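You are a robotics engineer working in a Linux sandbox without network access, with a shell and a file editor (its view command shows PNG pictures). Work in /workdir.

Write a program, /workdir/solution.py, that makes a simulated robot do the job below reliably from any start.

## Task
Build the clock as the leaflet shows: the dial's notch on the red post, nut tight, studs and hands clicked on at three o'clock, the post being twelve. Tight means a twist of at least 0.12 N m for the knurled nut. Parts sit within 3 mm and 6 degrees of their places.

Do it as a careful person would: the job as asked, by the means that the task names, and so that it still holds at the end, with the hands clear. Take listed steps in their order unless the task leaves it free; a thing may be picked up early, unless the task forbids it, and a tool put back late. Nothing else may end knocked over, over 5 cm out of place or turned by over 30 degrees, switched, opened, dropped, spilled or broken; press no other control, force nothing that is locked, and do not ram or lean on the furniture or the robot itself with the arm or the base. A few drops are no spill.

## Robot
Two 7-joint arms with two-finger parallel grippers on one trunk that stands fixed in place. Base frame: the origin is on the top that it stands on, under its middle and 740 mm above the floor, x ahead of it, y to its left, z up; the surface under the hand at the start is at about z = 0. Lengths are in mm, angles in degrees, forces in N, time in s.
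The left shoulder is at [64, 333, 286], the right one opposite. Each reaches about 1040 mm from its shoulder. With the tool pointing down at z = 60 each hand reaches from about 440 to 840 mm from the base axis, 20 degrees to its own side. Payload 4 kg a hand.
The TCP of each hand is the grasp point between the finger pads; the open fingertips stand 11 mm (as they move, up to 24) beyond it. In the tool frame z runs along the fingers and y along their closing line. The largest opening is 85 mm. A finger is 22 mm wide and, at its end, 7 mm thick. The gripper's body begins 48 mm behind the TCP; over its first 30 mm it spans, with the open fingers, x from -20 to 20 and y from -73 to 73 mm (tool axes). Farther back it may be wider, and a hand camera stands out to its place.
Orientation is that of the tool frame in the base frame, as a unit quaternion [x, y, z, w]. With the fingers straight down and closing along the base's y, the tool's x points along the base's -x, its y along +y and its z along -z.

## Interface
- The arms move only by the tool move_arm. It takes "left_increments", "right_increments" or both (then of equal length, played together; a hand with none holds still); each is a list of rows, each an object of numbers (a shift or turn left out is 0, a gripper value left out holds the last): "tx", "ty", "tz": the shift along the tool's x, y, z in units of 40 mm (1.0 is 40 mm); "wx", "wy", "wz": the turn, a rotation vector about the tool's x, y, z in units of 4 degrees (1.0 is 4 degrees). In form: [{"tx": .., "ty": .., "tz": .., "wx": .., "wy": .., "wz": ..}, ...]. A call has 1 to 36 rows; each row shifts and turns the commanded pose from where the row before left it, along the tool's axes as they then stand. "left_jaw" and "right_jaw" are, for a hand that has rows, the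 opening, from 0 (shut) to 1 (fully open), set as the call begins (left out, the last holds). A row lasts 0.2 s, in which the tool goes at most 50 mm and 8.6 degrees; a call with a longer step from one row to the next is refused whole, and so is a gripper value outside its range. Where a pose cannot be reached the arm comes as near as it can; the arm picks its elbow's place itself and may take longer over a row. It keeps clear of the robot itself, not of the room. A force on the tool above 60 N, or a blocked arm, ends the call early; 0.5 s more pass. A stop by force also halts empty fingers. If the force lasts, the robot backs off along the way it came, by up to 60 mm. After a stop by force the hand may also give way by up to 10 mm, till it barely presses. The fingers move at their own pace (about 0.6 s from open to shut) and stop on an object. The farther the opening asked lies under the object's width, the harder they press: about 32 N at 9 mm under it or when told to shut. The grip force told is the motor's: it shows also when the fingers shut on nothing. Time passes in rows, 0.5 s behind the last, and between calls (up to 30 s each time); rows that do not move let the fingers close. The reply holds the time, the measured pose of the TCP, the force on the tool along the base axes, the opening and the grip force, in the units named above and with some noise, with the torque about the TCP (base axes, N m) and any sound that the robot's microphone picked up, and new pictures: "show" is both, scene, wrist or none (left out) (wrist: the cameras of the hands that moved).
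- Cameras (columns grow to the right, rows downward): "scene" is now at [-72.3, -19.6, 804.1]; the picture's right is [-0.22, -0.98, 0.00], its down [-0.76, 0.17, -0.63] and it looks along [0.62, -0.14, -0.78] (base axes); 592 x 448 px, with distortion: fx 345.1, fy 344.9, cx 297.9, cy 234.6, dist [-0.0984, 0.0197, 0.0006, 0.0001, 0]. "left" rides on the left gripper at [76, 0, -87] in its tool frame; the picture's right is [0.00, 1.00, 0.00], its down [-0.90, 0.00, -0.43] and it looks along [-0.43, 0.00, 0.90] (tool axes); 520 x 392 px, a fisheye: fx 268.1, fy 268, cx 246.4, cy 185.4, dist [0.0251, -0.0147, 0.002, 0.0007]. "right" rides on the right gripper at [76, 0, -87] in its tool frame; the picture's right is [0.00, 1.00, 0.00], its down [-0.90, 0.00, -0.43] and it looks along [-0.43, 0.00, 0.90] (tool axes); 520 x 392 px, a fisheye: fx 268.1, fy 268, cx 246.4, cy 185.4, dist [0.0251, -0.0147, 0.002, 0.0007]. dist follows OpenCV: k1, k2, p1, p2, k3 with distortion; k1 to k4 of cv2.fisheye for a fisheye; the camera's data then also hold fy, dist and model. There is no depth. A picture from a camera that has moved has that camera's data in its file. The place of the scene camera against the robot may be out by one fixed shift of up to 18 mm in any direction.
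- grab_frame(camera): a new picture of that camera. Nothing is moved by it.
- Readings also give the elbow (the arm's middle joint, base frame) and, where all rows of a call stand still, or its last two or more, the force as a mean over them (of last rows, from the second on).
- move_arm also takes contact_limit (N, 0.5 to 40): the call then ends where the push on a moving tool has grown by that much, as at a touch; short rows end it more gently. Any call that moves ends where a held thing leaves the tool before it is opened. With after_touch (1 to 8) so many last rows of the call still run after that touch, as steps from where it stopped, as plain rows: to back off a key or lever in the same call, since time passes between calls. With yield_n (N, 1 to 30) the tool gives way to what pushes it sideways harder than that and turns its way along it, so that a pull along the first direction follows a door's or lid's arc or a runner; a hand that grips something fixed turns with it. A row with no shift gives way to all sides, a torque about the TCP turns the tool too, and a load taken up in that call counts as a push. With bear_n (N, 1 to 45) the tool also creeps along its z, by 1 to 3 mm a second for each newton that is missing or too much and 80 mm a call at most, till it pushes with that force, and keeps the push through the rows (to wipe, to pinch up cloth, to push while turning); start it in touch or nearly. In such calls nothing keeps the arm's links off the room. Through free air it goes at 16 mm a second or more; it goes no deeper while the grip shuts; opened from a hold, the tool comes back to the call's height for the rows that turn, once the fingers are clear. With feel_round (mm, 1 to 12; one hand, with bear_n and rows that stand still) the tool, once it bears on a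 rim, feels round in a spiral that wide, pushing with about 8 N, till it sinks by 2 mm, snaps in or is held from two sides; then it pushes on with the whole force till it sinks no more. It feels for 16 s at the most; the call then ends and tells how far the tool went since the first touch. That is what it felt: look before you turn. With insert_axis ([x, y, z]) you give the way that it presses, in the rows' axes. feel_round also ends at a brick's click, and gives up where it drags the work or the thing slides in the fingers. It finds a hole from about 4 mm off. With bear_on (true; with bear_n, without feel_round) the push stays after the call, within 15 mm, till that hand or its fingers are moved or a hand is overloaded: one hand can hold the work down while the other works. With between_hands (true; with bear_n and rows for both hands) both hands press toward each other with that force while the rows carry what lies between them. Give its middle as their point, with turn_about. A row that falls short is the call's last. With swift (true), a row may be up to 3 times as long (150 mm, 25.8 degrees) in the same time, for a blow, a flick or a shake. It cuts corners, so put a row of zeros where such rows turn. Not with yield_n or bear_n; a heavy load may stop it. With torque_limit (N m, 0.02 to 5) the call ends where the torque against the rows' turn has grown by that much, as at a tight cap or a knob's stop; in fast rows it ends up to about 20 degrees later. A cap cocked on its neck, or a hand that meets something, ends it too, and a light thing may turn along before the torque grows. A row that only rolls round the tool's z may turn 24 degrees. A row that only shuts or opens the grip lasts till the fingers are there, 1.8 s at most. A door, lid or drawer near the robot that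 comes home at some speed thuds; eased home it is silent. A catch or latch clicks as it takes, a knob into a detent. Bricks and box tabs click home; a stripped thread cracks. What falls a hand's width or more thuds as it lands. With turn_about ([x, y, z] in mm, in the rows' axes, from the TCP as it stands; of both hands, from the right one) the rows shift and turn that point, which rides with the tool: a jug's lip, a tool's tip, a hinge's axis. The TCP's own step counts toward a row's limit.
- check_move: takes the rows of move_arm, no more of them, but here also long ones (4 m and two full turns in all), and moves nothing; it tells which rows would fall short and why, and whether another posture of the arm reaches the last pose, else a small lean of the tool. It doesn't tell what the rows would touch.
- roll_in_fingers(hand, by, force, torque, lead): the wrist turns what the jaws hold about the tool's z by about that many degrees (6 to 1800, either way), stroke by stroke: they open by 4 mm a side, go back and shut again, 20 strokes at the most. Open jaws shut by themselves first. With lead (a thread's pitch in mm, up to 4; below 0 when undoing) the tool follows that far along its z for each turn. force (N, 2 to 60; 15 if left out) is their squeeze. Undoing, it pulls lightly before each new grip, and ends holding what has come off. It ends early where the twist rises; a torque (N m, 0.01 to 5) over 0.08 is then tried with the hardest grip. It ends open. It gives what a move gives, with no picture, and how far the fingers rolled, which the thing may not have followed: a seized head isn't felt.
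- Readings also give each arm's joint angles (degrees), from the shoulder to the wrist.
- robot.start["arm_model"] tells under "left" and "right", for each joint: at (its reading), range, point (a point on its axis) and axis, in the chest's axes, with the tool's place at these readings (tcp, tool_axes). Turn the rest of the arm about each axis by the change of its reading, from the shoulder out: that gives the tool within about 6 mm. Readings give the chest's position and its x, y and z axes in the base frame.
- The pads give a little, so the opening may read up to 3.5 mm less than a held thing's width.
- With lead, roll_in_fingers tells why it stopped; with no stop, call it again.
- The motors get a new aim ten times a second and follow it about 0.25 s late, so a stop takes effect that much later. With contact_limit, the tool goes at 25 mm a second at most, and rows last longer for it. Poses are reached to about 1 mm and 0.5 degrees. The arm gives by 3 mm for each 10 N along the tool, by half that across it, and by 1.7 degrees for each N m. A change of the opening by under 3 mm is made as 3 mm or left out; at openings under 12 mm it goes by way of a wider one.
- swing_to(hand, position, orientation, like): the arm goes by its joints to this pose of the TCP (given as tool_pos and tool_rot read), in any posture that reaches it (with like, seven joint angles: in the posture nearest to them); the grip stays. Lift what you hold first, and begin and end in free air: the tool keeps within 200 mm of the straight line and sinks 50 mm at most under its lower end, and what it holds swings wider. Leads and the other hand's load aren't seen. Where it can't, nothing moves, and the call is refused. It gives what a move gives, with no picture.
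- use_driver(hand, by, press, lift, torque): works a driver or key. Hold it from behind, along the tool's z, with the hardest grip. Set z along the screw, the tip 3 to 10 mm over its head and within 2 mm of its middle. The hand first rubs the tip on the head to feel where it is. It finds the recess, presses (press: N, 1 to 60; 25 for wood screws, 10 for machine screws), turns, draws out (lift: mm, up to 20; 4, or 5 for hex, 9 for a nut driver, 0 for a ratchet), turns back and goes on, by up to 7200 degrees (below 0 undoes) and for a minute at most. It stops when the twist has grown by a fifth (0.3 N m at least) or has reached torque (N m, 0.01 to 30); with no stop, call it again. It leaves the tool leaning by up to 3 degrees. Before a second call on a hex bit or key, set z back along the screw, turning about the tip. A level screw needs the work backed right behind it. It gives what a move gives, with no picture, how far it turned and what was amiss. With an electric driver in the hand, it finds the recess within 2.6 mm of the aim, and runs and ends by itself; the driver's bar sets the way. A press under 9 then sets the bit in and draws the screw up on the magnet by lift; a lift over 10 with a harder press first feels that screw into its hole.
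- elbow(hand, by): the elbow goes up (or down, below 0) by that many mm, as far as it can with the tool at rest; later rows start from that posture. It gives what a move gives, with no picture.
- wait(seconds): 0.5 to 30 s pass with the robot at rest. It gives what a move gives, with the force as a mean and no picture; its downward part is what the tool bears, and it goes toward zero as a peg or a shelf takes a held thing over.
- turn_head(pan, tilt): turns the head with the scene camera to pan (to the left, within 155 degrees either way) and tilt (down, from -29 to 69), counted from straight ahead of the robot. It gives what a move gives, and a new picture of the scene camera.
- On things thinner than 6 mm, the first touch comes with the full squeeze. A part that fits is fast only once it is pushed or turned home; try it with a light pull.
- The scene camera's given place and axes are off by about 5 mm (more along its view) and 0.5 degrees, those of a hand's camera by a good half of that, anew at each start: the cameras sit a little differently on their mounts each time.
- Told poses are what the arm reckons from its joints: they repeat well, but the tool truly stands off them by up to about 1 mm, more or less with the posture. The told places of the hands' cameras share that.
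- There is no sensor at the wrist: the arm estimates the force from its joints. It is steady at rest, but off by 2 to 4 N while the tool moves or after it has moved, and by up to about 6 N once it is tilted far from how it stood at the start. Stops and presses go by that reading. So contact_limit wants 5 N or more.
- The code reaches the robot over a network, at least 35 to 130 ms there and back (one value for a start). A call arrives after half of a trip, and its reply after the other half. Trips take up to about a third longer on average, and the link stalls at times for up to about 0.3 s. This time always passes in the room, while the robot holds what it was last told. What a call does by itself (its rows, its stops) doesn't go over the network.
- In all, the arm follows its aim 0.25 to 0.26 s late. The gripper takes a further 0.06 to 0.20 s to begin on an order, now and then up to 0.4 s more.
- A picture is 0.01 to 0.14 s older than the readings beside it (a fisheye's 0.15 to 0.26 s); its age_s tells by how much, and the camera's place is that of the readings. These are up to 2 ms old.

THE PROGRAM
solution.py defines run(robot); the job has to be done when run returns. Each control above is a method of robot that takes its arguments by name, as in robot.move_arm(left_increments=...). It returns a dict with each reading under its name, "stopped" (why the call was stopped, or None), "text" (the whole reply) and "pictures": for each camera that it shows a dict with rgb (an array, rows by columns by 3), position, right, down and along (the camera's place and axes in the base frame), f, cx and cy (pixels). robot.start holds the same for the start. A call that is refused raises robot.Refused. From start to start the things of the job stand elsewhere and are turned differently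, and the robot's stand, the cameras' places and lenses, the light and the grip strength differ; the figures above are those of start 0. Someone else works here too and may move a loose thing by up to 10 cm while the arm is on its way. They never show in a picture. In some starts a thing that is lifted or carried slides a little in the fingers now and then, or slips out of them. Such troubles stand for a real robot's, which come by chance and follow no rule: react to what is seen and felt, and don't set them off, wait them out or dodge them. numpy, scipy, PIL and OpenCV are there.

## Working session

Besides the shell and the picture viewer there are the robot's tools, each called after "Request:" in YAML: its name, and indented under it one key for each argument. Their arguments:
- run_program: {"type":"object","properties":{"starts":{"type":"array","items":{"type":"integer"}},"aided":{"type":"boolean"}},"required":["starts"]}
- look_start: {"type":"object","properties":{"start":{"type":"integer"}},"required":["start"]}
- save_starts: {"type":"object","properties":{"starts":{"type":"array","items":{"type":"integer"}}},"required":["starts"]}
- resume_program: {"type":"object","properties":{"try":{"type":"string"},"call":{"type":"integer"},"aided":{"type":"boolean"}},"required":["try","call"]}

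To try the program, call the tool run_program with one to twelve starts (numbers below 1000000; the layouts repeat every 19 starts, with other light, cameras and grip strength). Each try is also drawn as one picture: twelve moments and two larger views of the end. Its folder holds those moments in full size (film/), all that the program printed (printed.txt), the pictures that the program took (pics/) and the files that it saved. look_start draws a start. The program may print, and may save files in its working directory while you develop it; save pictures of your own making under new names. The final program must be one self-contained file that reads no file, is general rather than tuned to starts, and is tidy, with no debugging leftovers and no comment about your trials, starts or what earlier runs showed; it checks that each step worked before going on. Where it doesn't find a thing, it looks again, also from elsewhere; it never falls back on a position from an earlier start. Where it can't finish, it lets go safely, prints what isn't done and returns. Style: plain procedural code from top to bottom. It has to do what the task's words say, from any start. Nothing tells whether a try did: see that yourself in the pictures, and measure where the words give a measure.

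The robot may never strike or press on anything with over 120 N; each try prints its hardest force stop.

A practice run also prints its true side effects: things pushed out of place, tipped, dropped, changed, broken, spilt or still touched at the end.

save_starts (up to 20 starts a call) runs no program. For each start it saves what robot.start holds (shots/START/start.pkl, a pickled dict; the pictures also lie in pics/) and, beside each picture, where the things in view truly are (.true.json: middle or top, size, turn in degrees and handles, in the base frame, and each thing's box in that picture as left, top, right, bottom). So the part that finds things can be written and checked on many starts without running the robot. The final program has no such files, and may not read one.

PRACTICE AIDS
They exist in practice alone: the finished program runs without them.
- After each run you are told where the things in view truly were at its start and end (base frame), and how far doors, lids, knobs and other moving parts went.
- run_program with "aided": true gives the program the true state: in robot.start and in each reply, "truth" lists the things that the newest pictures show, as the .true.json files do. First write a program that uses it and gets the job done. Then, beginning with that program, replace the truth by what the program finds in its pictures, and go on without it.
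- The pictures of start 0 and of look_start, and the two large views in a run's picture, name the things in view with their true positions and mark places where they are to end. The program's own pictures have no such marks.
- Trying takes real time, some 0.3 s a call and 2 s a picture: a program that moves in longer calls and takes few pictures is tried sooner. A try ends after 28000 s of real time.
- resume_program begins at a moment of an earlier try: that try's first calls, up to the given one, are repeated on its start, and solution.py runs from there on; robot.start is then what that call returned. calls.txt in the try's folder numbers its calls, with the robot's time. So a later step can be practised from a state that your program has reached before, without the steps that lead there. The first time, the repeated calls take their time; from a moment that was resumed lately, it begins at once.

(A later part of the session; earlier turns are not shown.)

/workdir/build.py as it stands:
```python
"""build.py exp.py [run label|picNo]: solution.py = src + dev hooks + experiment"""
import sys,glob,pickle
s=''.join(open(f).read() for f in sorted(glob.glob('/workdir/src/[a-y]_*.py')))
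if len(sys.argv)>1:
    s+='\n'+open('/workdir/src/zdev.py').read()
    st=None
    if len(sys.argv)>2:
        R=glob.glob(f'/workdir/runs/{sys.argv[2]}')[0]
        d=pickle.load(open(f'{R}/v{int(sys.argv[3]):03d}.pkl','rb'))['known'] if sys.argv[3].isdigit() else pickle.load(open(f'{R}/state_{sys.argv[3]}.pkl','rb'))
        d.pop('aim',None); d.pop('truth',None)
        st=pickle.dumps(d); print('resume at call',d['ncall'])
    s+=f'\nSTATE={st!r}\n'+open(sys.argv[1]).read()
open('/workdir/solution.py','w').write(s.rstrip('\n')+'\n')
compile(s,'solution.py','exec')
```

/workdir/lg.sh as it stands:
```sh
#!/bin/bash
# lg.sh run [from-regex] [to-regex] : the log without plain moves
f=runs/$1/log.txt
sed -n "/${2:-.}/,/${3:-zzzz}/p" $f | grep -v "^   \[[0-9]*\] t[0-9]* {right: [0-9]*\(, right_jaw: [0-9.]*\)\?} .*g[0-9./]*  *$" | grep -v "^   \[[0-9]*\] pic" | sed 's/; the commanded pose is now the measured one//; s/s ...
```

Request:
run_program:
  starts: [96,97,99,100,101,102,103,104,105,106,107,108]
  aided: true

```text
start 96: the program ran to its end; ended at 899 s after 490 calls; force stops 0; side effects: none; picture: runs/047_start96/film.png
truly, at the start (base frame, mm): clock jig middle [617.0, -343.0, 38.0], turned 137.0 degrees; clock movement middle [368.0, -83.0, 30.0], turned -152.0 degrees; rubber washer middle [521.0, -108.0, 17.0], turned 135.0 degrees; poured dial middle [773.0, -521.0, 39.0], turned 100.0 degrees; brass washer middle [486.0, -72.0, 17.0], turned 135.0 degrees; knurled nut middle [551.0, -241.0, 10.0], turned -134.0 degrees; hour stud middle [552.0, -92.0, 13.0], turned -133.0 degrees; hour stud middle [498.0, -137.0, 13.0], turned -16.0 degrees; hour stud middle [404.0, -145.0, 13.0], turned 29.0 degrees; hour stud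 middle [392.0, -8.0, 7.0], turned -125.0 degrees; hour hand middle [442.0, -245.0, 21.0], turned 135.0 degrees; minute hand middle [396.0, -277.0, 21.0], turned 45.0 degrees; leaflet middle [446.0, -555.0, 133.0], turned 135.0 degrees
truly, at the end (base frame, mm): clock jig middle [617.0, -343.0, 38.0], turned 137.0 degrees; clock movement middle [621.0, -339.0, 60.0], turned 48.0 degrees; rubber washer middle [620.0, -339.0, 54.0], turned 165.0 degrees; poured dial middle [621.0, -338.0, 58.0], turned 137.0 degrees; brass washer middle [621.0, -338.0, 62.0], turned -19.0 degrees; knurled nut middle [621.0, -339.0, 66.0], turned -119.0 degrees; hour stud middle [672.0, -385.0, 62.0], turned -45.0 degrees; hour stud middle [574.0, -389.0, 62.0], turned -119.0 degrees; hour stud middle [668.0, -288.0, 62.0], turned -154.0 degrees; hour stud middle [570.0, -292.0, 62.0], turned -94.0 degrees; hour hand middle [610.0, -329.0, 74.0], turned 138.0 degrees; minute hand middle [604.0, -356.0, 81.0], turned 137.0 degrees; clock work board middle [629.0, -347.0, 18.0], turned 135.0 degrees; leaflet middle [446.0, -555.0, 133.0], turned 135.0 degrees
all done

start 97: the program ran to its end; ended at 974 s after 557 calls; force stops 0; side effects: none; picture: runs/047_start97/film.png
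truly, at the start (base frame, mm): clock jig middle [591.0, -339.0, 38.0], turned 134.0 degrees; clock movement middle [660.0, -218.0, 30.0], turned 134.0 degrees; rubber washer middle [506.0, -80.0, 17.0], turned 134.0 degrees; poured dial middle [752.0, -496.0, 39.0], turned 99.0 degrees; brass washer middle [471.0, -44.0, 17.0], turned 134.0 degrees; knurled nut middle [501.0, -217.0, 10.0], turned -46.0 degrees; hour stud middle [540.0, -121.0, 13.0], turned 57.0 degrees; hour stud middle [446.0, -63.0, 13.0], turned -2.0 degrees; hour stud middle [476.0, -16.0, 13.0], turned 156.0 degrees; hour stud middle [364.0, -87.0, 13.0], turned -26.0 degrees; hour hand middle [425.0, -215.0, 21.0], turned 134.0 degrees; minute hand middle [379.0, -247.0, 21.0], turned 44.0 degrees; leaflet middle [473.0, -615.0, 133.0], turned 141.0 degrees; clock work board middle [611.0, -319.0, 18.0], turned 134.0 degrees
truly, at the end (base frame, mm): clock jig middle [591.0, -340.0, 38.0], turned 134.0 degrees; clock movement middle [595.0, -336.0, 60.0], turned -46.0 degrees; rubber washer middle [595.0, -336.0, 54.0], turned 22.0 degrees; poured dial middle [595.0, -336.0, 58.0], turned 134.0 degrees; brass washer middle [595.0, -335.0, 62.0], turned -22.0 degrees; knurled nut middle [595.0, -336.0, 66.0], turned -84.0 degrees; hour stud middle [645.0, -287.0, 62.0], turned -121.0 degrees; hour stud middle [547.0, -287.0, 62.0], turned -125.0 degrees; hour stud middle [546.0, -384.0, 62.0], turned 81.0 degrees; hour stud middle [644.0, -385.0, 62.0], turned 58.0 degrees; hour hand middle [585.0, -326.0, 74.0], turned 134.0 degrees; minute hand middle [578.0, -353.0, 81.0], turned 136.0 degrees; clock work board middle [611.0, -320.0, 18.0], turned 134.0 degrees
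all done

start 99: the program ran to its end; ended at 849 s after 474 calls; force stops 0; side effects: none; picture: runs/047_start99/film.png
truly, at the start (base frame, mm): clock jig middle [645.0, -472.0, 38.0], turned 135.0 degrees; clock movement middle [680.0, -309.0, 30.0], turned 43.0 degrees; rubber washer middle [557.0, -214.0, 17.0], turned 135.0 degrees; poured dial middle [808.0, -627.0, 39.0], turned 100.0 degrees; brass washer middle [522.0, -178.0, 17.0], turned 135.0 degrees; knurled nut middle [602.0, -361.0, 10.0], turned -148.0 degrees; hour stud middle [578.0, -266.0, 13.0], turned 80.0 degrees; hour stud middle [539.0, -174.0, 13.0], turned 161.0 degrees; hour stud middle [509.0, -224.0, 13.0], turned -88.0 degrees; hour stud middle [475.0, -177.0, 13.0], turned -171.0 degrees; hour hand middle [477.0, -351.0, 21.0], turned 135.0 degrees; minute hand middle [432.0, -383.0, 21.0], turned 45.0 degrees; leaflet middle [425.0, -639.0, 133.0], turned 140.0 degrees; clock work board middle [665.0, -452.0, 18.0], turned 135.0 degrees
truly, at the end (base frame, mm): clock jig middle [645.0, -473.0, 38.0], turned 135.0 degrees; poured dial middle [649.0, -469.0, 58.0], turned 135.0 degrees; brass washer middle [649.0, -468.0, 62.0], turned 175.0 degrees; knurled nut middle [649.0, -468.0, 66.0], turned -118.0 degrees; hour stud middle [697.0, -420.0, 62.0], turned -97.0 degrees; hour stud middle [697.0, -517.0, 62.0], turned -99.0 degrees; hour stud middle [600.0, -517.0, 62.0], turned -53.0 degrees; hour stud middle [600.0, -420.0, 62.0], turned 97.0 degrees; hour hand middle [638.0, -458.0, 74.0], turned 135.0 degrees; minute hand middle [631.0, -484.0, 81.0], turned 133.0 degrees; clock work board middle [665.0, -452.0, 18.0], turned 135.0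 degrees; leaflet middle [425.0, -639.0, 133.0], turned 140.0 degrees
all done

start 100: the program ran to its end; ended at 938 s after 514 calls; force stops 0; side effects: none; picture: runs/047_start100/film.png
truly, at the start (base frame, mm): clock jig middle [653.0, -436.0, 38.0], turned -129.0 degrees; clock movement middle [719.0, -251.0, 30.0], turned 122.0 degrees; rubber washer middle [592.0, -178.0, 17.0], turned 135.0 degrees; poured dial middle [843.0, -592.0, 39.0], turned 100.0 degrees; brass washer middle [557.0, -143.0, 17.0], turned 135.0 degrees; knurled nut middle [614.0, -288.0, 10.0], turned -87.0 degrees; hour stud middle [511.0, -259.0, 13.0], turned 140.0 degrees; hour stud middle [622.0, -150.0, 13.0], turned 108.0 degrees; hour stud middle [486.0, -225.0, 13.0], turned -39.0 degrees; hour stud middle [527.0, -118.0, 13.0], turned 17.0 degrees; hour hand middle [513.0, -315.0, 21.0], turned 135.0 degrees; minute hand middle [467.0, -347.0, 21.0], turned 45.0 degrees; leaflet middle [514.0, -680.0, 133.0], turned 138.0 degrees; clock work board middle [700.0, -417.0, 18.0], turned 135.0 degrees
truly, at the end (base frame, mm): clock jig middle [653.0, -436.0, 38.0], turned -129.0 degrees; clock movement middle [648.0, -432.0, 60.0], turned 51.0 degrees; rubber washer middle [649.0, -432.0, 54.0], turned 32.0 degrees; poured dial middle [648.0, -432.0, 58.0], turned -129.0 degrees; brass washer middle [648.0, -432.0, 62.0], turned 27.0 degrees; knurled nut middle [648.0, -432.0, 66.0], turned -118.0 degrees; hour stud middle [692.0, -379.0, 62.0], turned -137.0 degrees; hour stud middle [702.0, -476.0, 62.0], turned -161.0 degrees; hour stud middle [605.0, -486.0, 62.0], turned -27.0 degrees; hour stud middle [595.0, -389.0, 62.0],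 turned -24.0 degrees; hour hand middle [639.0, -443.0, 74.0], turned -131.0 degrees; minute hand middle [667.0, -447.0, 81.0], turned -129.0 degrees; clock work board middle [701.0, -417.0, 18.0], turned 135.0 degrees; leaflet middle [514.0, -680.0, 133.0], turned 138.0 degrees
all done

start 101: the program ran to its end; ended at 1005 s after 579 calls; force stops 0; side effects: none; picture: runs/047_start101/film.png
truly, at the start (base frame, mm): clock jig middle [639.0, -385.0, 38.0], turned 135.0 degrees; clock movement middle [621.0, -164.0, 30.0], turned -171.0 degrees; rubber washer middle [549.0, -127.0, 17.0], turned 135.0 degrees; poured dial middle [803.0, -538.0, 39.0], turned 100.0 degrees; brass washer middle [513.0, -92.0, 17.0], turned 135.0 degrees; knurled nut middle [522.0, -245.0, 10.0], turned -86.0 degrees; hour stud middle [535.0, -188.0, 13.0], turned 91.0 degrees; hour stud middle [424.0, -190.0, 13.0], turned -129.0 degrees; hour stud middle [520.0, -153.0, 13.0], turned 124.0 degrees; hour stud middle [398.0, -114.0, 13.0], turned -101.0 degrees; hour hand middle [470.0, -264.0, 21.0], turned 135.0 degrees; minute hand middle [425.0, -297.0, 21.0], turned 45.0 degrees; leaflet middle [399.0, -553.0, 133.0], turned 135.0 degrees; clock work board middle [658.0, -365.0, 18.0], turned 135.0 degrees
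truly, at the end (base frame, mm): clock jig middle [638.0, -385.0, 38.0], turned 135.0 degrees; clock movement middle [642.0, -381.0, 60.0], turned 45.0 degrees; rubber washer middle [642.0, -381.0, 54.0], turned 3.0 degrees; poured dial middle [642.0, -381.0, 58.0], turned 135.0 degrees; brass washer middle [642.0, -381.0, 62.0], turned -8.0 degrees; knurled nut middle [642.0, -381.0, 66.0], turned 167.0 degrees; hour stud middle [691.0, -429.0, 62.0], turned 63.0 degrees; hour stud middle [593.0, -332.0, 62.0], turned 137.0 degrees; hour stud middle [593.0, -430.0, 62.0], turned 128.0 degrees; hour stud middle [690.0, -332.0, 62.0], turned 103.0 degrees; hour hand middle [632.0, -371.0, 74.0], turned 135.0 degrees; minute hand middle [625.0, -398.0, 81.0], turned 135.0 degrees; clock work board middle [659.0, -365.0, 18.0], turned 135.0 degrees; leaflet middle [399.0, -553.0, 133.0], turned 135.0 degrees
all done

start 102: the program ran to its end; ended at 727 s after 407 calls; force stops 0; side effects: none; picture: runs/047_start102/film.png
truly, at the start (base frame, mm): clock jig middle [707.0, -455.0, 38.0], turned 134.0 degrees; clock movement middle [423.0, -214.0, 30.0], turned 50.0 degrees; rubber washer middle [623.0, -195.0, 17.0], turned 134.0 degrees; poured dial middle [869.0, -612.0, 39.0], turned 99.0 degrees; brass washer middle [589.0, -159.0, 17.0], turned 134.0 degrees; hour stud middle [593.0, -272.0, 19.0], turned -46.0 degrees; hour stud middle [615.0, -151.0, 13.0], turned 163.0 degrees; hour stud middle [535.0, -247.0, 13.0], turned -64.0 degrees; hour stud middle [540.0, -105.0, 13.0], turned -38.0 degrees; hour hand middle [542.0, -331.0, 21.0], turned 134.0 degrees; minute hand middle [496.0, -362.0, 21.0], turned 44.0 degrees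; leaflet middle [483.0, -651.0, 133.0], turned 140.0 degrees; clock work board middle [728.0, -435.0, 18.0], turned 134.0 degrees
truly, at the end (base frame, mm): clock jig middle [708.0, -455.0, 38.0], turned 134.0 degrees; clock movement middle [711.0, -451.0, 60.0], turned -136.0 degrees; rubber washer middle [711.0, -451.0, 54.0], turned 21.0 degrees; poured dial middle [712.0, -451.0, 58.0], turned 134.0 degrees; knurled nut middle [711.0, -451.0, 66.0], turned 113.0 degrees; hour stud middle [664.0, -401.0, 62.0], turned -132.0 degrees; hour stud middle [662.0, -499.0, 62.0], turned 169.0 degrees; hour stud middle [760.0, -500.0, 62.0], turned -149.0 degrees; hour stud middle [761.0, -403.0, 62.0], turned -54.0 degrees; hour hand middle [701.0, -441.0, 74.0], turned 135.0 degrees; minute hand middle [694.0, -468.0, 81.0], turned 134.0 degrees; clock work board middle [728.0, -435.0, 18.0], turned 134.0 degrees; leaflet middle [483.0, -651.0, 133.0], turned 140.0 degrees
all done

start 103: the program ran to its end; ended at 790 s after 460 calls; force stops 0; side effects: none; picture: runs/047_start103/film.png
truly, at the start (base frame, mm): clock jig middle [680.0, -437.0, 38.0], turned 135.0 degrees; clock movement middle [393.0, -257.0, 30.0], turned 7.0 degrees; rubber washer middle [592.0, -179.0, 17.0], turned 135.0 degrees; poured dial middle [843.0, -592.0, 39.0], turned 100.0 degrees; brass washer middle [557.0, -143.0, 17.0], turned 135.0 degrees; knurled nut middle [614.0, -317.0, 10.0], turned -79.0 degrees; hour stud middle [530.0, -164.0, 13.0], turned 90.0 degrees; hour stud middle [549.0, -208.0, 13.0], turned 85.0 degrees; hour stud middle [494.0, -115.0, 13.0], turned 152.0 degrees; hour hand middle [513.0, -315.0, 21.0], turned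 135.0 degrees; minute hand middle [467.0, -348.0, 21.0], turned 45.0 degrees; leaflet middle [509.0, -630.0, 133.0], turned 136.0 degrees
truly, at the end (base frame, mm): clock jig middle [680.0, -437.0, 38.0], turned 135.0 degrees; clock movement middle [684.0, -432.0, 60.0], turned -135.0 degrees; poured dial middle [684.0, -431.0, 58.0], turned 136.0 degrees; brass washer middle [685.0, -432.0, 62.0], turned -5.0 degrees; knurled nut middle [684.0, -432.0, 66.0], turned -175.0 degrees; hour stud middle [636.0, -481.0, 62.0], turned -9.0 degrees; hour stud middle [732.0, -382.0, 62.0], turned -96.0 degrees; hour stud middle [734.0, -480.0, 62.0], turned -179.0 degrees; hour stud middle [634.0, -384.0, 62.0], turned 58.0 degrees; hour hand middle [674.0, -422.0, 74.0], turned 135.0 degrees; minute hand middle [667.0, -449.0, 81.0], turned 134.0 degrees; clock work board middle [700.0, -417.0, 18.0], turned 135.0 degrees; leaflet middle [509.0, -630.0, 133.0], turned 136.0 degrees
all done

start 104: the program ran to its end; ended at 871 s after 477 calls; force stops 0; side effects: none; picture: runs/047_start104/film.png
truly, at the start (base frame, mm): clock jig middle [680.0, -437.0, 38.0], turned 135.0 degrees; clock movement middle [705.0, -234.0, 30.0], turned -15.0 degrees; rubber washer middle [592.0, -178.0, 17.0], turned 135.0 degrees; poured dial middle [843.0, -592.0, 39.0], turned 100.0 degrees; brass washer middle [557.0, -143.0, 17.0], turned 135.0 degrees; knurled nut middle [622.0, -337.0, 10.0], turned -9.0 degrees; hour stud middle [557.0, -280.0, 13.0], turned -157.0 degrees; hour stud middle [518.0, -266.0, 13.0], turned -77.0 degrees; hour stud middle [535.0, -186.0, 13.0], turned 73.0 degrees; hour stud middle [467.0, -95.0, 7.0],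 turned 85.0 degrees; hour hand middle [513.0, -315.0, 21.0], turned 135.0 degrees; minute hand middle [467.0, -347.0, 21.0], turned 45.0 degrees; leaflet middle [496.0, -629.0, 133.0], turned 133.0 degrees; clock work board middle [700.0, -417.0, 18.0], turned 135.0 degrees
truly, at the end (base frame, mm): clock jig middle [680.0, -437.0, 38.0], turned 135.0 degrees; clock movement middle [684.0, -432.0, 60.0], turned 135.0 degrees; rubber washer middle [684.0, -432.0, 54.0], turned 13.0 degrees; poured dial middle [684.0, -431.0, 58.0], turned 136.0 degrees; knurled nut middle [684.0, -432.0, 66.0], turned 16.0 degrees; hour stud middle [734.0, -480.0, 62.0], turned -80.0 degrees; hour stud middle [732.0, -382.0, 62.0], turned 102.0 degrees; hour stud middle [636.0, -481.0, 62.0], turned 69.0 degrees; hour stud middle [635.0, -384.0, 62.0], turned -115.0 degrees; hour hand middle [674.0, -422.0, 74.0], turned 135.0 degrees; minute hand middle [668.0, -450.0, 81.0], turned 137.0 degrees; clock work board middle [700.0, -417.0, 18.0], turned 135.0 degrees; leaflet middle [496.0, -629.0, 133.0], turned 133.0 degrees
all done

start 105: the program ran to its end; ended at 713 s after 413 calls; force stops 0; side effects: none; picture: runs/047_start105/film.png
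truly, at the start (base frame, mm): clock jig middle [604.0, -354.0, 38.0], turned 135.0 degrees; clock movement middle [336.0, -86.0, 30.0], turned 33.0 degrees; rubber washer middle [515.0, -96.0, 17.0], turned 135.0 degrees; poured dial middle [768.0, -508.0, 39.0], turned 100.0 degrees; brass washer middle [480.0, -61.0, 17.0], turned 135.0 degrees; knurled nut middle [520.0, -280.0, 10.0], turned 27.0 degrees; hour stud middle [505.0, -135.0, 13.0], turned -108.0 degrees; hour stud middle [421.0, -164.0, 13.0], turned -153.0 degrees; hour stud middle [497.0, -60.0, 13.0], turned -43.0 degrees; hour stud middle [453.0, -75.0, 13.0], turned 38.0 degrees; hour hand middle [437.0, -233.0, 21.0], turned 135.0 degrees; minute hand middle [391.0, -265.0, 21.0], turned 45.0 degrees; leaflet middle [375.0, -531.0, 133.0], turned 131.0 degrees; clock work board middle [624.0, -334.0, 18.0], turned 135.0 degrees
truly, at the end (base frame, mm): clock jig middle [605.0, -354.0, 38.0], turned 135.0 degrees; clock movement middle [608.0, -350.0, 60.0], turned -135.0 degrees; rubber washer middle [608.0, -350.0, 54.0], turned 11.0 degrees; poured dial middle [608.0, -350.0, 58.0], turned 136.0 degrees; brass washer middle [608.0, -350.0, 62.0], turned -4.0 degrees; knurled nut middle [608.0, -350.0, 66.0], turned 41.0 degrees; hour stud middle [560.0, -399.0, 62.0], turned -101.0 degrees; hour stud middle [656.0, -300.0, 62.0], turned 33.0 degrees; hour stud middle [658.0, -398.0, 62.0], turned 42.0 degrees; hour stud middle [559.0, -302.0, 62.0], turned -55.0 degrees; hour hand middle [598.0, -340.0, 74.0], turned 135.0 degrees; minute hand middle [591.0, -367.0, 81.0], turned 136.0 degrees; clock work board middle [624.0, -334.0, 18.0], turned 135.0 degrees; leaflet middle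 [375.0, -531.0, 133.0], turned 131.0 degrees
all done

start 106: the program ran to its end; ended at 927 s after 533 calls; force stops 0; side effects: none; picture: runs/047_start106/film.png
truly, at the start (base frame, mm): clock jig middle [666.0, -414.0, 38.0], turned 135.0 degrees; clock movement middle [790.0, -312.0, 30.0], turned 176.0 degrees; rubber washer middle [581.0, -155.0, 17.0], turned 135.0 degrees; poured dial middle [828.0, -570.0, 39.0], turned 100.0 degrees; brass washer middle [546.0, -119.0, 17.0], turned 135.0 degrees; knurled nut middle [562.0, -262.0, 10.0], turned -60.0 degrees; hour stud middle [533.0, -269.0, 13.0], turned -50.0 degrees; hour stud middle [503.0, -237.0, 13.0], turned -11.0 degrees; hour stud middle [520.0, -125.0, 13.0], turned 20.0 degrees; hour stud middle [456.0, -209.0, 13.0], turned -128.0 degrees; hour hand middle [500.0, -291.0, 21.0], turned 135.0 degrees; minute hand middle [454.0, -323.0, 21.0], turned 45.0 degrees; leaflet middle [502.0, -636.0, 133.0], turned 130.0 degrees
truly, at the end (base frame, mm): clock jig middle [667.0, -414.0, 38.0], turned 135.0 degrees; rubber washer middle [671.0, -409.0, 54.0], turned 22.0 degrees; poured dial middle [671.0, -409.0, 58.0], turned 135.0 degrees; brass washer middle [671.0, -409.0, 62.0], turned -9.0 degrees; knurled nut middle [671.0, -409.0, 66.0], turned -35.0 degrees; hour stud middle [720.0, -458.0, 62.0], turned 43.0 degrees; hour stud middle [622.0, -457.0, 62.0], turned -123.0 degrees; hour stud middle [623.0, -359.0, 62.0], turned 144.0 degrees; hour stud middle [720.0, -360.0, 62.0], turned 48.0 degrees; hour hand middle [660.0, -399.0, 74.0], turned 136.0 degrees; minute hand middle [654.0, -426.0, 81.0], turned 135.0 degrees; clock work board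 middle [687.0, -394.0, 18.0], turned 135.0 degrees; leaflet middle [502.0, -636.0, 133.0], turned 130.0 degrees
all done

start 107: the program ran to its end; ended at 844 s after 472 calls; force stops 0; side effects: none; picture: runs/047_start107/film.png
truly, at the start (base frame, mm): clock jig middle [614.0, -419.0, 38.0], turned 130.0 degrees; clock movement middle [661.0, -198.0, 30.0], turned -163.0 degrees; rubber washer middle [557.0, -143.0, 17.0], turned 135.0 degrees; poured dial middle [808.0, -556.0, 39.0], turned 100.0 degrees; brass washer middle [521.0, -108.0, 17.0], turned 135.0 degrees; knurled nut middle [555.0, -310.0, 10.0], turned 174.0 degrees; hour stud middle [595.0, -146.0, 13.0], turned -44.0 degrees; hour stud middle [440.0, -183.0, 13.0], turned -147.0 degrees; hour stud middle [518.0, -125.0, 12.0], turned 158.0 degrees; hour stud middle [397.0, -132.0, 13.0], turned 93.0 degrees; hour hand middle [477.0, -280.0, 21.0], turned 135.0 degrees; minute hand middle [432.0, -312.0, 21.0], turned 45.0 degrees; leaflet middle [461.0, -617.0, 133.0], turned 141.0 degrees; clock work board middle [665.0, -382.0, 18.0], turned 135.0 degrees
truly, at the end (base frame, mm): clock jig middle [614.0, -419.0, 38.0], turned 130.0 degrees; clock movement middle [618.0, -416.0, 60.0], turned 40.0 degrees; rubber washer middle [618.0, -416.0, 54.0], turned 14.0 degrees; poured dial middle [618.0, -416.0, 58.0], turned 130.0 degrees; brass washer middle [618.0, -416.0, 62.0], turned 20.0 degrees; knurled nut middle [618.0, -416.0, 66.0], turned -176.0 degrees; hour stud middle [663.0, -468.0, 62.0], turned 35.0 degrees; hour stud middle [566.0, -461.0, 62.0], turned 31.0 degrees; hour stud middle [573.0, -363.0, 62.0], turned -148.0 degrees;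 hour stud middle [671.0, -371.0, 62.0], turned -107.0 degrees; hour hand middle [609.0, -405.0, 74.0], turned 131.0 degrees; minute hand middle [600.0, -432.0, 81.0], turned 132.0 degrees; clock work board middle [665.0, -382.0, 18.0], turned 135.0 degrees; leaflet middle [461.0, -617.0, 133.0], turned 141.0 degrees
all done

start 108: the program ran to its end; ended at 875 s after 516 calls; force stops 0; side effects: none; picture: runs/047_start108/film.png
truly, at the start (base frame, mm): clock jig middle [609.0, -366.0, 38.0], turned 135.0 degrees; clock movement middle [543.0, -199.0, 30.0], turned 139.0 degrees; rubber washer middle [522.0, -108.0, 17.0], turned 135.0 degrees; poured dial middle [773.0, -521.0, 39.0], turned 100.0 degrees; brass washer middle [486.0, -72.0, 17.0], turned 135.0 degrees; knurled nut middle [492.0, -269.0, 10.0], turned -97.0 degrees; hour stud middle [445.0, -201.0, 13.0], turned -114.0 degrees; hour stud middle [467.0, -159.0, 19.0], turned -45.0 degrees; hour stud middle [429.0, -173.0, 13.0], turned 94.0 degrees; hour stud middle [338.0, -82.0, 7.0], turned 145.0 degrees; hour hand middle [442.0, -244.0, 21.0], turned 135.0 degrees; minute hand middle [396.0, -277.0, 21.0], turned 45.0 degrees; leaflet middle [378.0, -527.0, 133.0], turned 128.0 degrees; clock work board middle [629.0, -346.0, 18.0], turned 135.0 degrees
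truly, at the end (base frame, mm): clock jig middle [609.0, -366.0, 38.0], turned 135.0 degrees; clock movement middle [613.0, -362.0, 60.0], turned -45.0 degrees; rubber washer middle [613.0, -361.0, 54.0], turned 15.0 degrees; poured dial middle [613.0, -361.0, 58.0], turned 136.0 degrees; brass washer middle [613.0, -362.0, 62.0], turned 24.0 degrees; knurled nut middle [613.0, -362.0, 66.0], turned -145.0 degrees; hour stud middle [563.0, -313.0, 62.0], turned 13.0 degrees; hour stud middle [662.0, -409.0, 62.0], turned 53.0 degrees; hour stud middle [565.0, -411.0, 62.0], turned 101.0 degrees; hour stud middle [661.0, -312.0, 62.0], turned -38.0 degrees; hour hand middle [602.0, -352.0, 74.0], turned 136.0 degrees; minute hand middle [595.0, -379.0, 81.0], turned 133.0 degrees; clock work board middle [630.0, -346.0, 18.0], turned 135.0 degrees; leaflet middle [378.0, -527.0, 133.0], turned 128.0 degrees
all done
```

```bash
cd /workdir; cp -r src src_bak047; cat drop.py > x3.py; cat >> x3.py <<'E'
LAST=8
PLAN={'hour hand':['high','low'],'minute hand':['mid','high']}
E
python build.py x3.py; for r in runs/047_*; do echo $r $(grep -c "left the tool" $r/log.txt) $(grep -c "drag" $r/log.txt) $(grep "found" $r/log.txt | wc -l) $(grep "washer step" $r/log.txt | awk '{printf "%.2f ", $3}'); done
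```

```text
runs/047_start100 1 0 14 1.89 1.39
runs/047_start101 2 0 25 1.89 1.39
runs/047_start102 0 0 11 2.19 1.29
runs/047_start103 0 0 11 1.79 1.29
runs/047_start104 1 0 15 1.69 1.39
runs/047_start105 0 0 11 2.09 1.29
runs/047_start106 0 0 19 1.99 1.29
runs/047_start107 0 0 14 1.99 0.99
runs/047_start108 1 0 15 1.89 1.29
runs/047_start96 0 0 15 1.79 1.39
runs/047_start97 1 0 17 2.09 1.59
runs/047_start99 1 0 16 1.89 1.19
```

Request:
run_program:
  starts: [109,110,111,112,113,114]
  aided: true

```text
start 109: the program ran to its end; ended at 870 s after 505 calls; force stops 0; side effects: none; picture: runs/048_start109/film.png
truly, at the start (base frame, mm): clock jig middle [726.0, -394.0, 38.0], turned -46.0 degrees; clock movement middle [377.0, -269.0, 30.0], turned 80.0 degrees; rubber washer middle [592.0, -178.0, 17.0], turned 135.0 degrees; poured dial middle [843.0, -592.0, 39.0], turned 100.0 degrees; brass washer middle [557.0, -143.0, 17.0], turned 135.0 degrees; knurled nut middle [575.0, -319.0, 10.0], turned -28.0 degrees; hour stud middle [481.0, -213.0, 13.0], turned 24.0 degrees; hour stud middle [521.0, -167.0, 13.0], turned -43.0 degrees; hour stud middle [436.0, -174.0, 13.0], turned -73.0 degrees; hour hand middle [513.0, -315.0, 21.0], turned 135.0 degrees; minute hand middle [467.0, -347.0, 21.0], turned 45.0 degrees; leaflet middle [441.0, -559.0, 133.0], turned 133.0 degrees
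truly, at the end (base frame, mm): clock jig middle [727.0, -393.0, 38.0], turned -46.0 degrees; clock movement middle [722.0, -397.0, 60.0], turned 44.0 degrees; rubber washer middle [721.0, -397.0, 54.0], turned 7.0 degrees; poured dial middle [722.0, -397.0, 58.0], turned -46.0 degrees; brass washer middle [722.0, -397.0, 62.0], turned -35.0 degrees; knurled nut middle [722.0, -397.0, 66.0], turned -89.0 degrees; hour stud middle [674.0, -347.0, 62.0], turned -101.0 degrees; hour stud middle [672.0, -444.0, 62.0], turned 17.0 degrees; hour stud middle [769.0, -446.0, 62.0], turned -143.0 degrees; hour stud middle [771.0, -349.0, 62.0], turned -78.0 degrees; hour hand middle [732.0, -408.0, 74.0], turned -48.0 degrees; minute hand middle [739.0, -380.0, 81.0], turned -46.0 degrees; clock work board middle [700.0, -417.0, 18.0], turned 135.0 degrees; leaflet middle [441.0, -559.0, 133.0], turned 133.0 degrees
all done

start 110: the program ran to its end; ended at 175 s after 122 calls; force stops 0; side effects: none; picture: runs/048_start110/film.png
truly, at the start (base frame, mm): clock jig middle [550.0, -377.0, 38.0], turned 44.0 degrees; clock movement middle [600.0, -150.0, 30.0], turned 116.0 degrees; rubber washer middle [522.0, -108.0, 17.0], turned 135.0 degrees; poured dial middle [773.0, -521.0, 39.0], turned 100.0 degrees; brass washer middle [486.0, -72.0, 17.0], turned 135.0 degrees; knurled nut middle [491.0, -259.0, 10.0], turned 66.0 degrees; hour stud middle [520.0, -166.0, 13.0], turned -153.0 degrees; hour stud middle [474.0, -121.0, 13.0], turned 58.0 degrees; hour stud middle [439.0, -167.0, 13.0], turned 31.0 degrees; hour stud middle [460.0, -59.0, 13.0], turned 149.0 degrees; hour hand middle [442.0, -244.0, 21.0], turned 135.0 degrees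; minute hand middle [396.0, -277.0, 21.0], turned 45.0 degrees; leaflet middle [382.0, -505.0, 133.0], turned 132.0 degrees; clock work board middle [629.0, -346.0, 18.0], turned 135.0 degrees
truly, at the end (base frame, mm): clock jig middle [550.0, -377.0, 38.0], turned 44.0 degrees; clock movement middle [575.0, -395.0, 50.0], turned 79.0 degrees; rubber washer middle [522.0, -108.0, 17.0], turned 135.0 degrees; poured dial middle [773.0, -521.0, 39.0], turned 100.0 degrees; brass washer middle [486.0, -72.0, 17.0], turned 135.0 degrees; knurled nut middle [491.0, -259.0, 10.0], turned 66.0 degrees; hour stud middle [520.0, -166.0, 13.0], turned -153.0 degrees; hour stud middle [474.0, -121.0, 13.0], turned 58.0 degrees; hour stud middle [439.0, -167.0, 13.0], turned 31.0 degrees; hour stud middle [460.0, -59.0, 13.0], turned 149.0 degrees; hour hand middle [442.0, -244.0, 21.0], turned 135.0 degrees; minute hand middle [396.0, -277.0, 21.0], turned 45.0 degrees; clock work board middle [629.0, -346.0, 18.0], turned 135.0 degrees; leaflet middle [382.0, -505.0, 133.0], turned 132.0 degrees
Stopped: the movement is nowhere in sight []

start 111: the program ran to its end; ended at 1448 s after 857 calls; force stops 0; side effects: none; picture: runs/048_start111/film.png
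truly, at the start (base frame, mm): clock jig middle [645.0, -472.0, 38.0], turned 135.0 degrees; clock movement middle [629.0, -284.0, 30.0], turned -125.0 degrees; rubber washer middle [557.0, -214.0, 17.0], turned 135.0 degrees; poured dial middle [808.0, -627.0, 39.0], turned 100.0 degrees; brass washer middle [522.0, -178.0, 17.0], turned 135.0 degrees; knurled nut middle [568.0, -381.0, 10.0], turned -86.0 degrees; hour stud middle [479.0, -307.0, 13.0], turned 129.0 degrees; hour stud middle [438.0, -272.0, 13.0], turned -115.0 degrees; hour stud middle [477.0, -240.0, 19.0], turned -45.0 degrees; hour stud middle [361.0, -201.0, 7.0], turned 47.0 degrees; hour hand middle [477.0, -351.0, 21.0], turned 135.0 degrees; minute hand middle [432.0, -383.0, 21.0], turned 45.0 degrees; leaflet middle [441.0, -664.0, 133.0], turned 127.0 degrees; clock work board middle [665.0, -452.0, 18.0], turned 135.0 degrees
truly, at the end (base frame, mm): clock jig middle [645.0, -473.0, 38.0], turned 135.0 degrees; clock movement middle [649.0, -469.0, 60.0], turned 45.0 degrees; rubber washer middle [649.0, -469.0, 54.0], turned 162.0 degrees; poured dial middle [649.0, -469.0, 58.0], turned 135.0 degrees; brass washer middle [648.0, -469.0, 62.0], turned 177.0 degrees; knurled nut middle [649.0, -469.0, 66.0], turned -76.0 degrees; hour stud middle [600.0, -518.0, 62.0], turned 145.0 degrees; hour stud middle [697.0, -420.0, 62.0], turned 70.0 degrees; hour stud middle [698.0, -518.0, 62.0], turned 51.0 degrees; hour stud middle [600.0, -421.0, 62.0], turned -48.0 degrees; hour hand middle [599.0, -309.0, 9.0], turned -103.0 degrees; minute hand middle [432.0, -383.0, 21.0], turned 45.0 degrees; clock work board middle [665.0, -452.0, 18.0], turned 135.0 degrees; leaflet middle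 [441.0, -664.0, 133.0], turned 127.0 degrees
Stopped: the hour hand isn't clicked on ['movement', 'rubber washer', 'dial', 'brass washer', 'nut', 'studs']

start 112: the program ran to its end; ended at 1350 s after 757 calls; force stops 0; side effects: none; picture: runs/048_start112/film.png
truly, at the start (base frame, mm): clock jig middle [604.0, -391.0, 38.0], turned 132.0 degrees; clock movement middle [619.0, -204.0, 30.0], turned -47.0 degrees; rubber washer middle [536.0, -111.0, 17.0], turned 135.0 degrees; poured dial middle [790.0, -523.0, 39.0], turned 100.0 degrees; brass washer middle [501.0, -76.0, 17.0], turned 135.0 degrees; knurled nut middle [526.0, -260.0, 10.0], turned -131.0 degrees; hour stud middle [461.0, -181.0, 13.0], turned 131.0 degrees; hour stud middle [406.0, -152.0, 13.0], turned -146.0 degrees; hour stud middle [462.0, -106.0, 13.0], turned -55.0 degrees; hour stud middle [419.0, -50.0, 13.0], turned 21.0 degrees; hour hand middle [458.0, -249.0, 21.0], turned 135.0 degrees; minute hand middle [412.0, -281.0, 21.0], turned 45.0 degrees; leaflet middle [407.0, -577.0, 133.0], turned 141.0 degrees; clock work board middle [646.0, -349.0, 18.0], turned 135.0 degrees
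truly, at the end (base frame, mm): clock jig middle [604.0, -391.0, 38.0], turned 132.0 degrees; clock movement middle [608.0, -388.0, 60.0], turned 132.0 degrees; rubber washer middle [608.0, -389.0, 54.0], turned 14.0 degrees; poured dial middle [608.0, -388.0, 58.0], turned 132.0 degrees; brass washer middle [608.0, -388.0, 62.0], turned -16.0 degrees; knurled nut middle [608.0, -388.0, 66.0], turned 177.0 degrees; hour stud middle [654.0, -440.0, 62.0], turned -135.0 degrees; hour stud middle [557.0, -434.0, 62.0], turned -153.0 degrees; hour stud middle [660.0, -342.0, 62.0], turned 117.0 degrees; hour stud middle [563.0, -337.0, 62.0], turned -79.0 degrees; hour hand middle [589.0, -217.0, 9.0], turned -94.0 degrees; minute hand middle [413.0, -281.0, 21.0], turned 45.0 degrees; clock work board middle [646.0, -349.0, 18.0], turned 135.0 degrees; leaflet middle [407.0, -577.0, 133.0], turned 141.0 degrees
Stopped: the hour hand isn't clicked on ['movement', 'rubber washer', 'dial', 'brass washer', 'nut', 'studs']

start 113: the program ran to its end; ended at 832 s after 489 calls; force stops 0; side effects: none; picture: runs/048_start113/film.png
truly, at the start (base frame, mm): clock jig middle [723.0, -323.0, 38.0], turned -51.0 degrees; clock movement middle [395.0, -189.0, 30.0], turned 134.0 degrees; rubber washer middle [557.0, -143.0, 17.0], turned 135.0 degrees; poured dial middle [808.0, -556.0, 39.0], turned 100.0 degrees; brass washer middle [522.0, -108.0, 17.0], turned 135.0 degrees; knurled nut middle [561.0, -230.0, 10.0], turned -77.0 degrees; hour stud middle [520.0, -165.0, 13.0], turned 176.0 degrees; hour stud middle [537.0, -107.0, 13.0], turned -51.0 degrees; hour stud middle [504.0, -142.0, 13.0], turned 63.0 degrees; hour stud middle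 [400.0, -92.0, 7.0], turned 133.0 degrees; hour hand middle [477.0, -280.0, 21.0], turned 135.0 degrees; minute hand middle [432.0, -312.0, 21.0], turned 45.0 degrees; leaflet middle [493.0, -642.0, 133.0], turned 127.0 degrees; clock work board middle [665.0, -382.0, 18.0], turned 135.0 degrees
truly, at the end (base frame, mm): clock jig middle [723.0, -323.0, 38.0], turned -51.0 degrees; clock movement middle [717.0, -327.0, 60.0], turned 129.0 degrees; rubber washer middle [717.0, -327.0, 54.0], turned 30.0 degrees; poured dial middle [717.0, -328.0, 58.0], turned -51.0 degrees; brass washer middle [717.0, -327.0, 62.0], turned -11.0 degrees; knurled nut middle [717.0, -327.0, 66.0], turned -130.0 degrees; hour stud middle [771.0, -284.0, 62.0], turned 175.0 degrees; hour stud middle [761.0, -381.0, 62.0], turned 28.0 degrees; hour stud middle [664.0, -371.0, 62.0], turned 53.0 degrees; hour stud middle [674.0, -274.0, 62.0], turned 23.0 degrees; hour hand middle [727.0, -338.0, 74.0], turned -50.0 degrees; minute hand middle [736.0, -312.0, 81.0], turned -52.0 degrees; clock work board middle [665.0, -382.0, 18.0], turned 135.0 degrees; leaflet middle [493.0, -642.0, 133.0], turned 127.0 degrees
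all done

start 114: the program ran to its end; ended at 1009 s after 580 calls; force stops 0; side effects: none; picture: runs/048_start114/film.png
truly, at the start (base frame, mm): clock jig middle [583.0, -328.0, 38.0], turned 134.0 degrees; clock movement middle [527.0, -117.0, 30.0], turned -41.0 degrees; rubber washer middle [498.0, -69.0, 17.0], turned 134.0 degrees; poured dial middle [744.0, -485.0, 39.0], turned 99.0 degrees; brass washer middle [464.0, -33.0, 17.0], turned 134.0 degrees; knurled nut middle [523.0, -193.0, 10.0], turned 104.0 degrees; hour stud middle [431.0, -137.0, 13.0], turned -152.0 degrees; hour stud middle [543.0, -53.0, 13.0], turned 35.0 degrees; hour stud middle [491.0, -30.0, 13.0], turned 170.0 degrees; hour stud middle [474.0, 3.0, 13.0], turned 62.0 degrees; hour hand middle [417.0, -204.0, 21.0], turned 134.0 degrees; minute hand middle [371.0, -236.0, 21.0], turned 44.0 degrees; leaflet middle [471.0, -609.0, 133.0], turned 138.0 degrees; clock work board middle [603.0, -309.0, 18.0], turned 134.0 degrees
truly, at the end (base frame, mm): clock jig middle [583.0, -329.0, 38.0], turned 134.0 degrees; clock movement middle [586.0, -324.0, 60.0], turned 134.0 degrees; rubber washer middle [586.0, -324.0, 54.0], turned 10.0 degrees; poured dial middle [586.0, -324.0, 58.0], turned 134.0 degrees; brass washer middle [586.0, -325.0, 62.0], turned 3.0 degrees; knurled nut middle [586.0, -324.0, 66.0], turned 49.0 degrees; hour stud middle [635.0, -276.0, 62.0], turned 32.0 degrees; hour stud middle [537.0, -373.0, 62.0], turned 38.0 degrees; hour stud middle [538.0, -275.0, 62.0], turned -73.0 degrees; hour stud middle [634.0, -374.0, 62.0], turned 146.0 degrees; hour hand middle [576.0, -314.0, 74.0], turned 134.0 degrees; minute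 hand middle [568.0, -340.0, 81.0], turned 131.0 degrees; clock work board middle [603.0, -309.0, 18.0], turned 134.0 degrees
all done
```

```bash
cd /workdir; W=230 ./lg.sh 048_start110 "mark survey" | head -70; grep -c . runs/048_start110/truth.txt; grep -o "pic [0-9]*:\|clock movement [^;]*" runs/048_start110/truth.txt | paste -s | fold -w 3000 | cut -c1-1500
```

```text
== mark survey call 16
  candidates movement [(0.13, [160.0, -117.0, 7.0]), (0.08, [80.0, 89.0, 9.0]), (0.04, [290.0, -59.0, 11.0]), (0.03, [237.0, -59.0, 11.0]), (0.02, [206.0, 110.0, 9.0]), (0.02, [208.0, 50.0, 10.0])]
  found movement [ 599.18 -150.66    5.66   25.52   -0.14   -0.73] 1.0
  grasp ({'lean': 0, 'yaw': 180.0, 'offset': [0.0, 0.0, 28.2], 'tips': 8.5, 'entry': [-0.0, -0.0, 0.0], 'squeeze': 9, 'room': 31.4, 'opening': 69}, np.float64(-154.48468851017515))
  last look [-0.19 -0.18  0.   -0.09  0.    0.  ] 0.9807692307692307
   [26] t45 {right: 3, cl: 6} p[598.7, -151.0, 41.2] e[-0.9 -0.1  0.1] F[-0.5, 0.4, 1.1] g69.3/0.1  
   [27] t46 {right: 3, cl: 6} p[599.1, -151.2, 34.1] e[-0.7 -0.5 -0. ] F[-0.9, -0.1, 1.1] g69.3/0.1  
  in hand movement [-0.71  0.  ] 0.8823529411764706 true -1.5578850678511735
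   [33] t56 {right: 6} p[559.3, -349.0, 125.5] e[ 6.2 32.6  0.5] F[0.3, -1.0, 0.7] g46.7/0.1 STOP4: the held thing left the tool 
  candidates movement [(0.19, [110.0, -89.0, 10.0]), (0.04, [-125.0, 31.0, 9.0]), (0.04, [-126.0, -6.0, 9.0]), (0.04, [-141.0, -39.0, 9.0]), (0.03, [-129.0, 63.0, 9.0]), (0.03, [-216.0, 34.0, 11.0])]
  candidates movement [(0.08, [81.0, 90.0, 9.0]), (0.08, [108.0, -93.0, 10.0]), (0.05, [18.0, 24.0, 10.0]), (0.04, [82.0, -89.0, 10.0]), (0.04, [291.0, -59.0, 11.0]), (0.03, [237.0, -59.0, 11.0])]
  found movement [ 505.88 -340.05   11.92   43.62  -14.93   -2.76] 0.19230769230769232
  found movement [ 612.67 -211.93    0.33   62.12   -0.     40.39] 0.4423076923076923
  candidates movement [(0.04, [4.0, 152.0, 12.0]), (0.04, [82.0, 88.0, 10.0]), (0.03, [31.0, 13.0, 9.0]), (0.03, [81.0, 57.0, 10.0]), (0.02, [34.0, 130.0, 11.0]), (0.02, [208.0, 118.0, 10.0])]
  candidates movement [(0.1, [109.0, -86.0, 10.0]), (0.05, [-135.0, 82.0, 10.0]), (0.04, [191.0, 62.0, 9.0]), (0.04, [99.0, 70.0, 9.0]), (0.04, [-216.0, 48.0, 11.0]), (0.04, [137.0, -74.0, 10.0])]
  candidates movement [(0.05, [-152.0, -57.0, 10.0]), (0.03, [-120.0, 21.0, 9.0]), (0.03, [-205.0, -5.0, 9.0]), (0.03, [-125.0, 57.0, 9.0]), (0.03, [-165.0, 105.0, 9.0]), (0.03, [-125.0, -14.0, 9.0])]
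  found movement [ 760.49 -409.33   26.24    4.5     0.37   -1.05] 0.125
  candidates movement [(0.02, [205.0, 50.0, 10.0]), (0.02, [215.0, 109.0, 10.0]), (0.02, [296.0, 24.0, 10.0]), (0.02, [354.0, -10.0, 10.0]), (0.02, [186.0, 35.0, 10.0]), (0.01, [258.0, -90.0, 10.0])]
  candidates movement [(0.11, [122.0, -88.0, 10.0]), (0.06, [97.0, -89.0, 10.0]), (0.03, [-268.0, 35.0, 9.0]), (0.03, [-299.0, -67.0, 10.0]), (0.03, [-254.0, 12.0, 10.0]), (0.03, [-271.0, -82.0, 10.0])]
  found movement [ 618.42 -206.05   25.65   62.29    0.99  -48.52] 0.8076923076923077
  grasp ({'lean': -12, 'yaw': 0.0, 'offset': [-2.2, 0.0, 30.2], 'tips': 8.5, 'entry': [0.0, 0.0, 0.0], 'squeeze': 9, 'room': 49.6, 'opening': 69}, np.float64(62.68189681162585))
  last look [0.84 2.14 0.   0.13 0.   0.  ] 1.0
   [67] t105 {right: 3, cl: 6} p[610.4, -223.5, 55.0] e[ 0.2 -0.6 -0.1] F[-0.5, -0.9, 0.4] g68.7/0.0  
   [68] t106 {right: 3, cl: 6} p[609.6, -223.4, 48.2] e[-0.4 -0.9 -0.2] F[0.0, -1.6, 0.4] g68.7/0.1  
  in hand movement [1.39 0.  ] 1.0 true 0.39980174504677374
  track [-0.03  0.03  0.    0.01] 0.616822429906542
   [76] t118 {right: 4, cl: 8} p[553.0, -379.6, 95.8] e[ 2.7  0.4 15.4] F[-0.3, -0.6, 2.7] g56.0/27.2 STOP4: the force on the tool changed by as much as was asked; the commanded pose now lies on the row's line, as far along as the
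  movement at [ 1.71  0.16 29.41]
  track [-0.02  0.23  0.    0.01] 0.8103448275862069
  movement seat [-0.   -0.04 26.6  -0.24] 0.49107142857142855 [  -0.     -0.04    0.   -133.64]
  found movement [ 574.9  -402.32   35.25   20.73    4.26   27.4 ] 0.3614457831325301
  candidates movement [(0.07, [81.0, 91.0, 10.0]), (0.04, [29.0, 24.0, 9.0]), (0.03, [302.0, -59.0, 11.0]), (0.03, [267.0, -60.0, 11.0]), (0.03, [80.0, 61.0, 9.0]), (0.03, [238.0, -59.0, 11.0])]
  found movement [ 512.34 -327.05   11.95   44.23   25.19   -1.42] 0.2222222222222222
  candidates movement [(0.03, [82.0, 88.0, 10.0]), (0.03, [13.0, 153.0, 12.0]), (0.03, [34.0, 13.0, 9.0]), (0.03, [82.0, 57.0, 10.0]), (0.02, [215.0, 123.0, 10.0]), (0.01, [121.0, 78.0, 10.0])]
  candidates movement [(0.06, [-139.0, 91.0, 10.0]), (0.04, [-127.0, 62.0, 10.0]), (0.04, [-216.0, 48.0, 11.0]), (0.04, [-145.0, -41.0, 9.0]), (0.04, [-165.0, -61.0, 9.0]), (0.03, [-121.0, 27.0, 9.0])]
  found movement [ 669.03 -529.88    4.25   13.46  -12.9     3.34] 0.10576923076923077
  candidates movement [(0.06, [-152.0, -57.0, 10.0]), (0.04, [-122.0, 22.0, 9.0]), (0.04, [-127.0, 56.0, 9.0]), (0.03, [-124.0, -11.0, 9.0]), (0.03, [-205.0, -5.0, 9.0]), (0.03, [-141.0, 85.0, 10.0])]
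  found movement [ 759.22 -414.85    5.56    6.27   -4.34    1.23] 0.08653846153846154
  candidates movement [(0.02, [297.0, 24.0, 10.0]), (0.02, [214.0, 114.0, 10.0]), (0.02, [208.0, 51.0, 10.0]), (0.02, [354.0, -12.0, 10.0]), (0.02, [243.0, 136.0, 11.0]), (0.01, [241.0, -44.0, 9.0])]
  candidates movement [(0.07, [2.0, 72.0, 10.0]), (0.04, [-298.0, -68.0, 10.0]), (0.04, [-204.0, 154.0, 11.0]), (0.03, [-269.0, -82.0, 10.0]), (0.03, [-182.0, 31.0, 9.0]), (0.03, [-257.0, 11.0, 10.0])]
  found movement [ 574.12 -406.61   18.36   24.14   -7.09   28.64] 0.36538461538461536
  candidates movement [(0.06, [-7.0, 76.0, 40.0]), (0.04, [-125.0, 61.0, 9.0]), (0.04, [-19.0, 74.0, 10.0]), (0.03, [-120.0, 28.0, 9.0]), (0.03, [-126.0, -13.0, 9.0]), (0.03, [-141.0, 90.0, 10.0])]
  found movement [ 586.27 -411.22   60.76   17.57   -7.06    1.38] 0.3333333333333333
Stopped: the movement is nowhere in sight []
51
pic 1:	clock movement [600.0, -150.0, 30.0] y116.0 t0	pic 2:	clock movement [600.0, -150.0, 30.0] y116.0 t0	pic 3:	clock movement [600.0, -150.0, 30.0] y116.0 t0	pic 4:	clock movement [600.0, -150.0, 30.0] y116.0 t0	pic 5:	clock movement [600.0, -150.0, 30.0] y116.0 t0	pic 6:	clock movement [600.0, -150.0, 30.0] y116.0 t0	pic 7:	clock movement [600.0, -150.0, 30.0] y116.0 t0	pic 8:	clock movement [600.0, -150.0, 30.0] y116.0 t0	pic 9:	clock movement [600.0, -150.0, 30.0] y116.0 t0	pic 10:	clock movement [600.0, -150.0, 30.0] y116.0 t0	pic 11:	clock movement [600.0, -150.0, 30.0] y116.0 t0	pic 12:	clock movement [586.0, -214.0, 122.0] y-118.0 t0	pic 13:	clock movement [622.0, -200.0, 23.0] y62.0 t131	pic 14:	clock movement [622.0, -200.0, 23.0] y62.0 t131	pic 15:	clock movement [622.0, -200.0, 23.0] y62.0 t131	pic 16:	clock movement [622.0, -200.0, 23.0] y62.0 t131	pic 17:	clock movement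 [622.0, -200.0, 23.0] y62.0 t131	pic 18:	clock movement [622.0, -200.0, 23.0] y62.0 t131	pic 19:	clock movement [622.0, -200.0, 23.0] y62.0 t131	pic 20:	clock movement [622.0, -200.0, 23.0] y62.0 t131	pic 21:	clock movement [622.0, -200.0, 23.0] y62.0 t131	pic 22:	clock movement [622.0, -200.0, 23.0] y62.0 t131	pic 23:	clock movement [622.0, -200.0, 23.0] y62.0 t131	pic 24:	clock movement [622.0, -200.0, 23.0] y62.0 t131	pic 25:	clock movement [622.0, -200.0, 23.0] y62.0 t131	pic 26:	clock movement [622.0, -200.0, 23.0] y62.0 t131	pic 27:	clock movement [622.0, -200.0, 23.0] y62.0 t131	pic 28:
```

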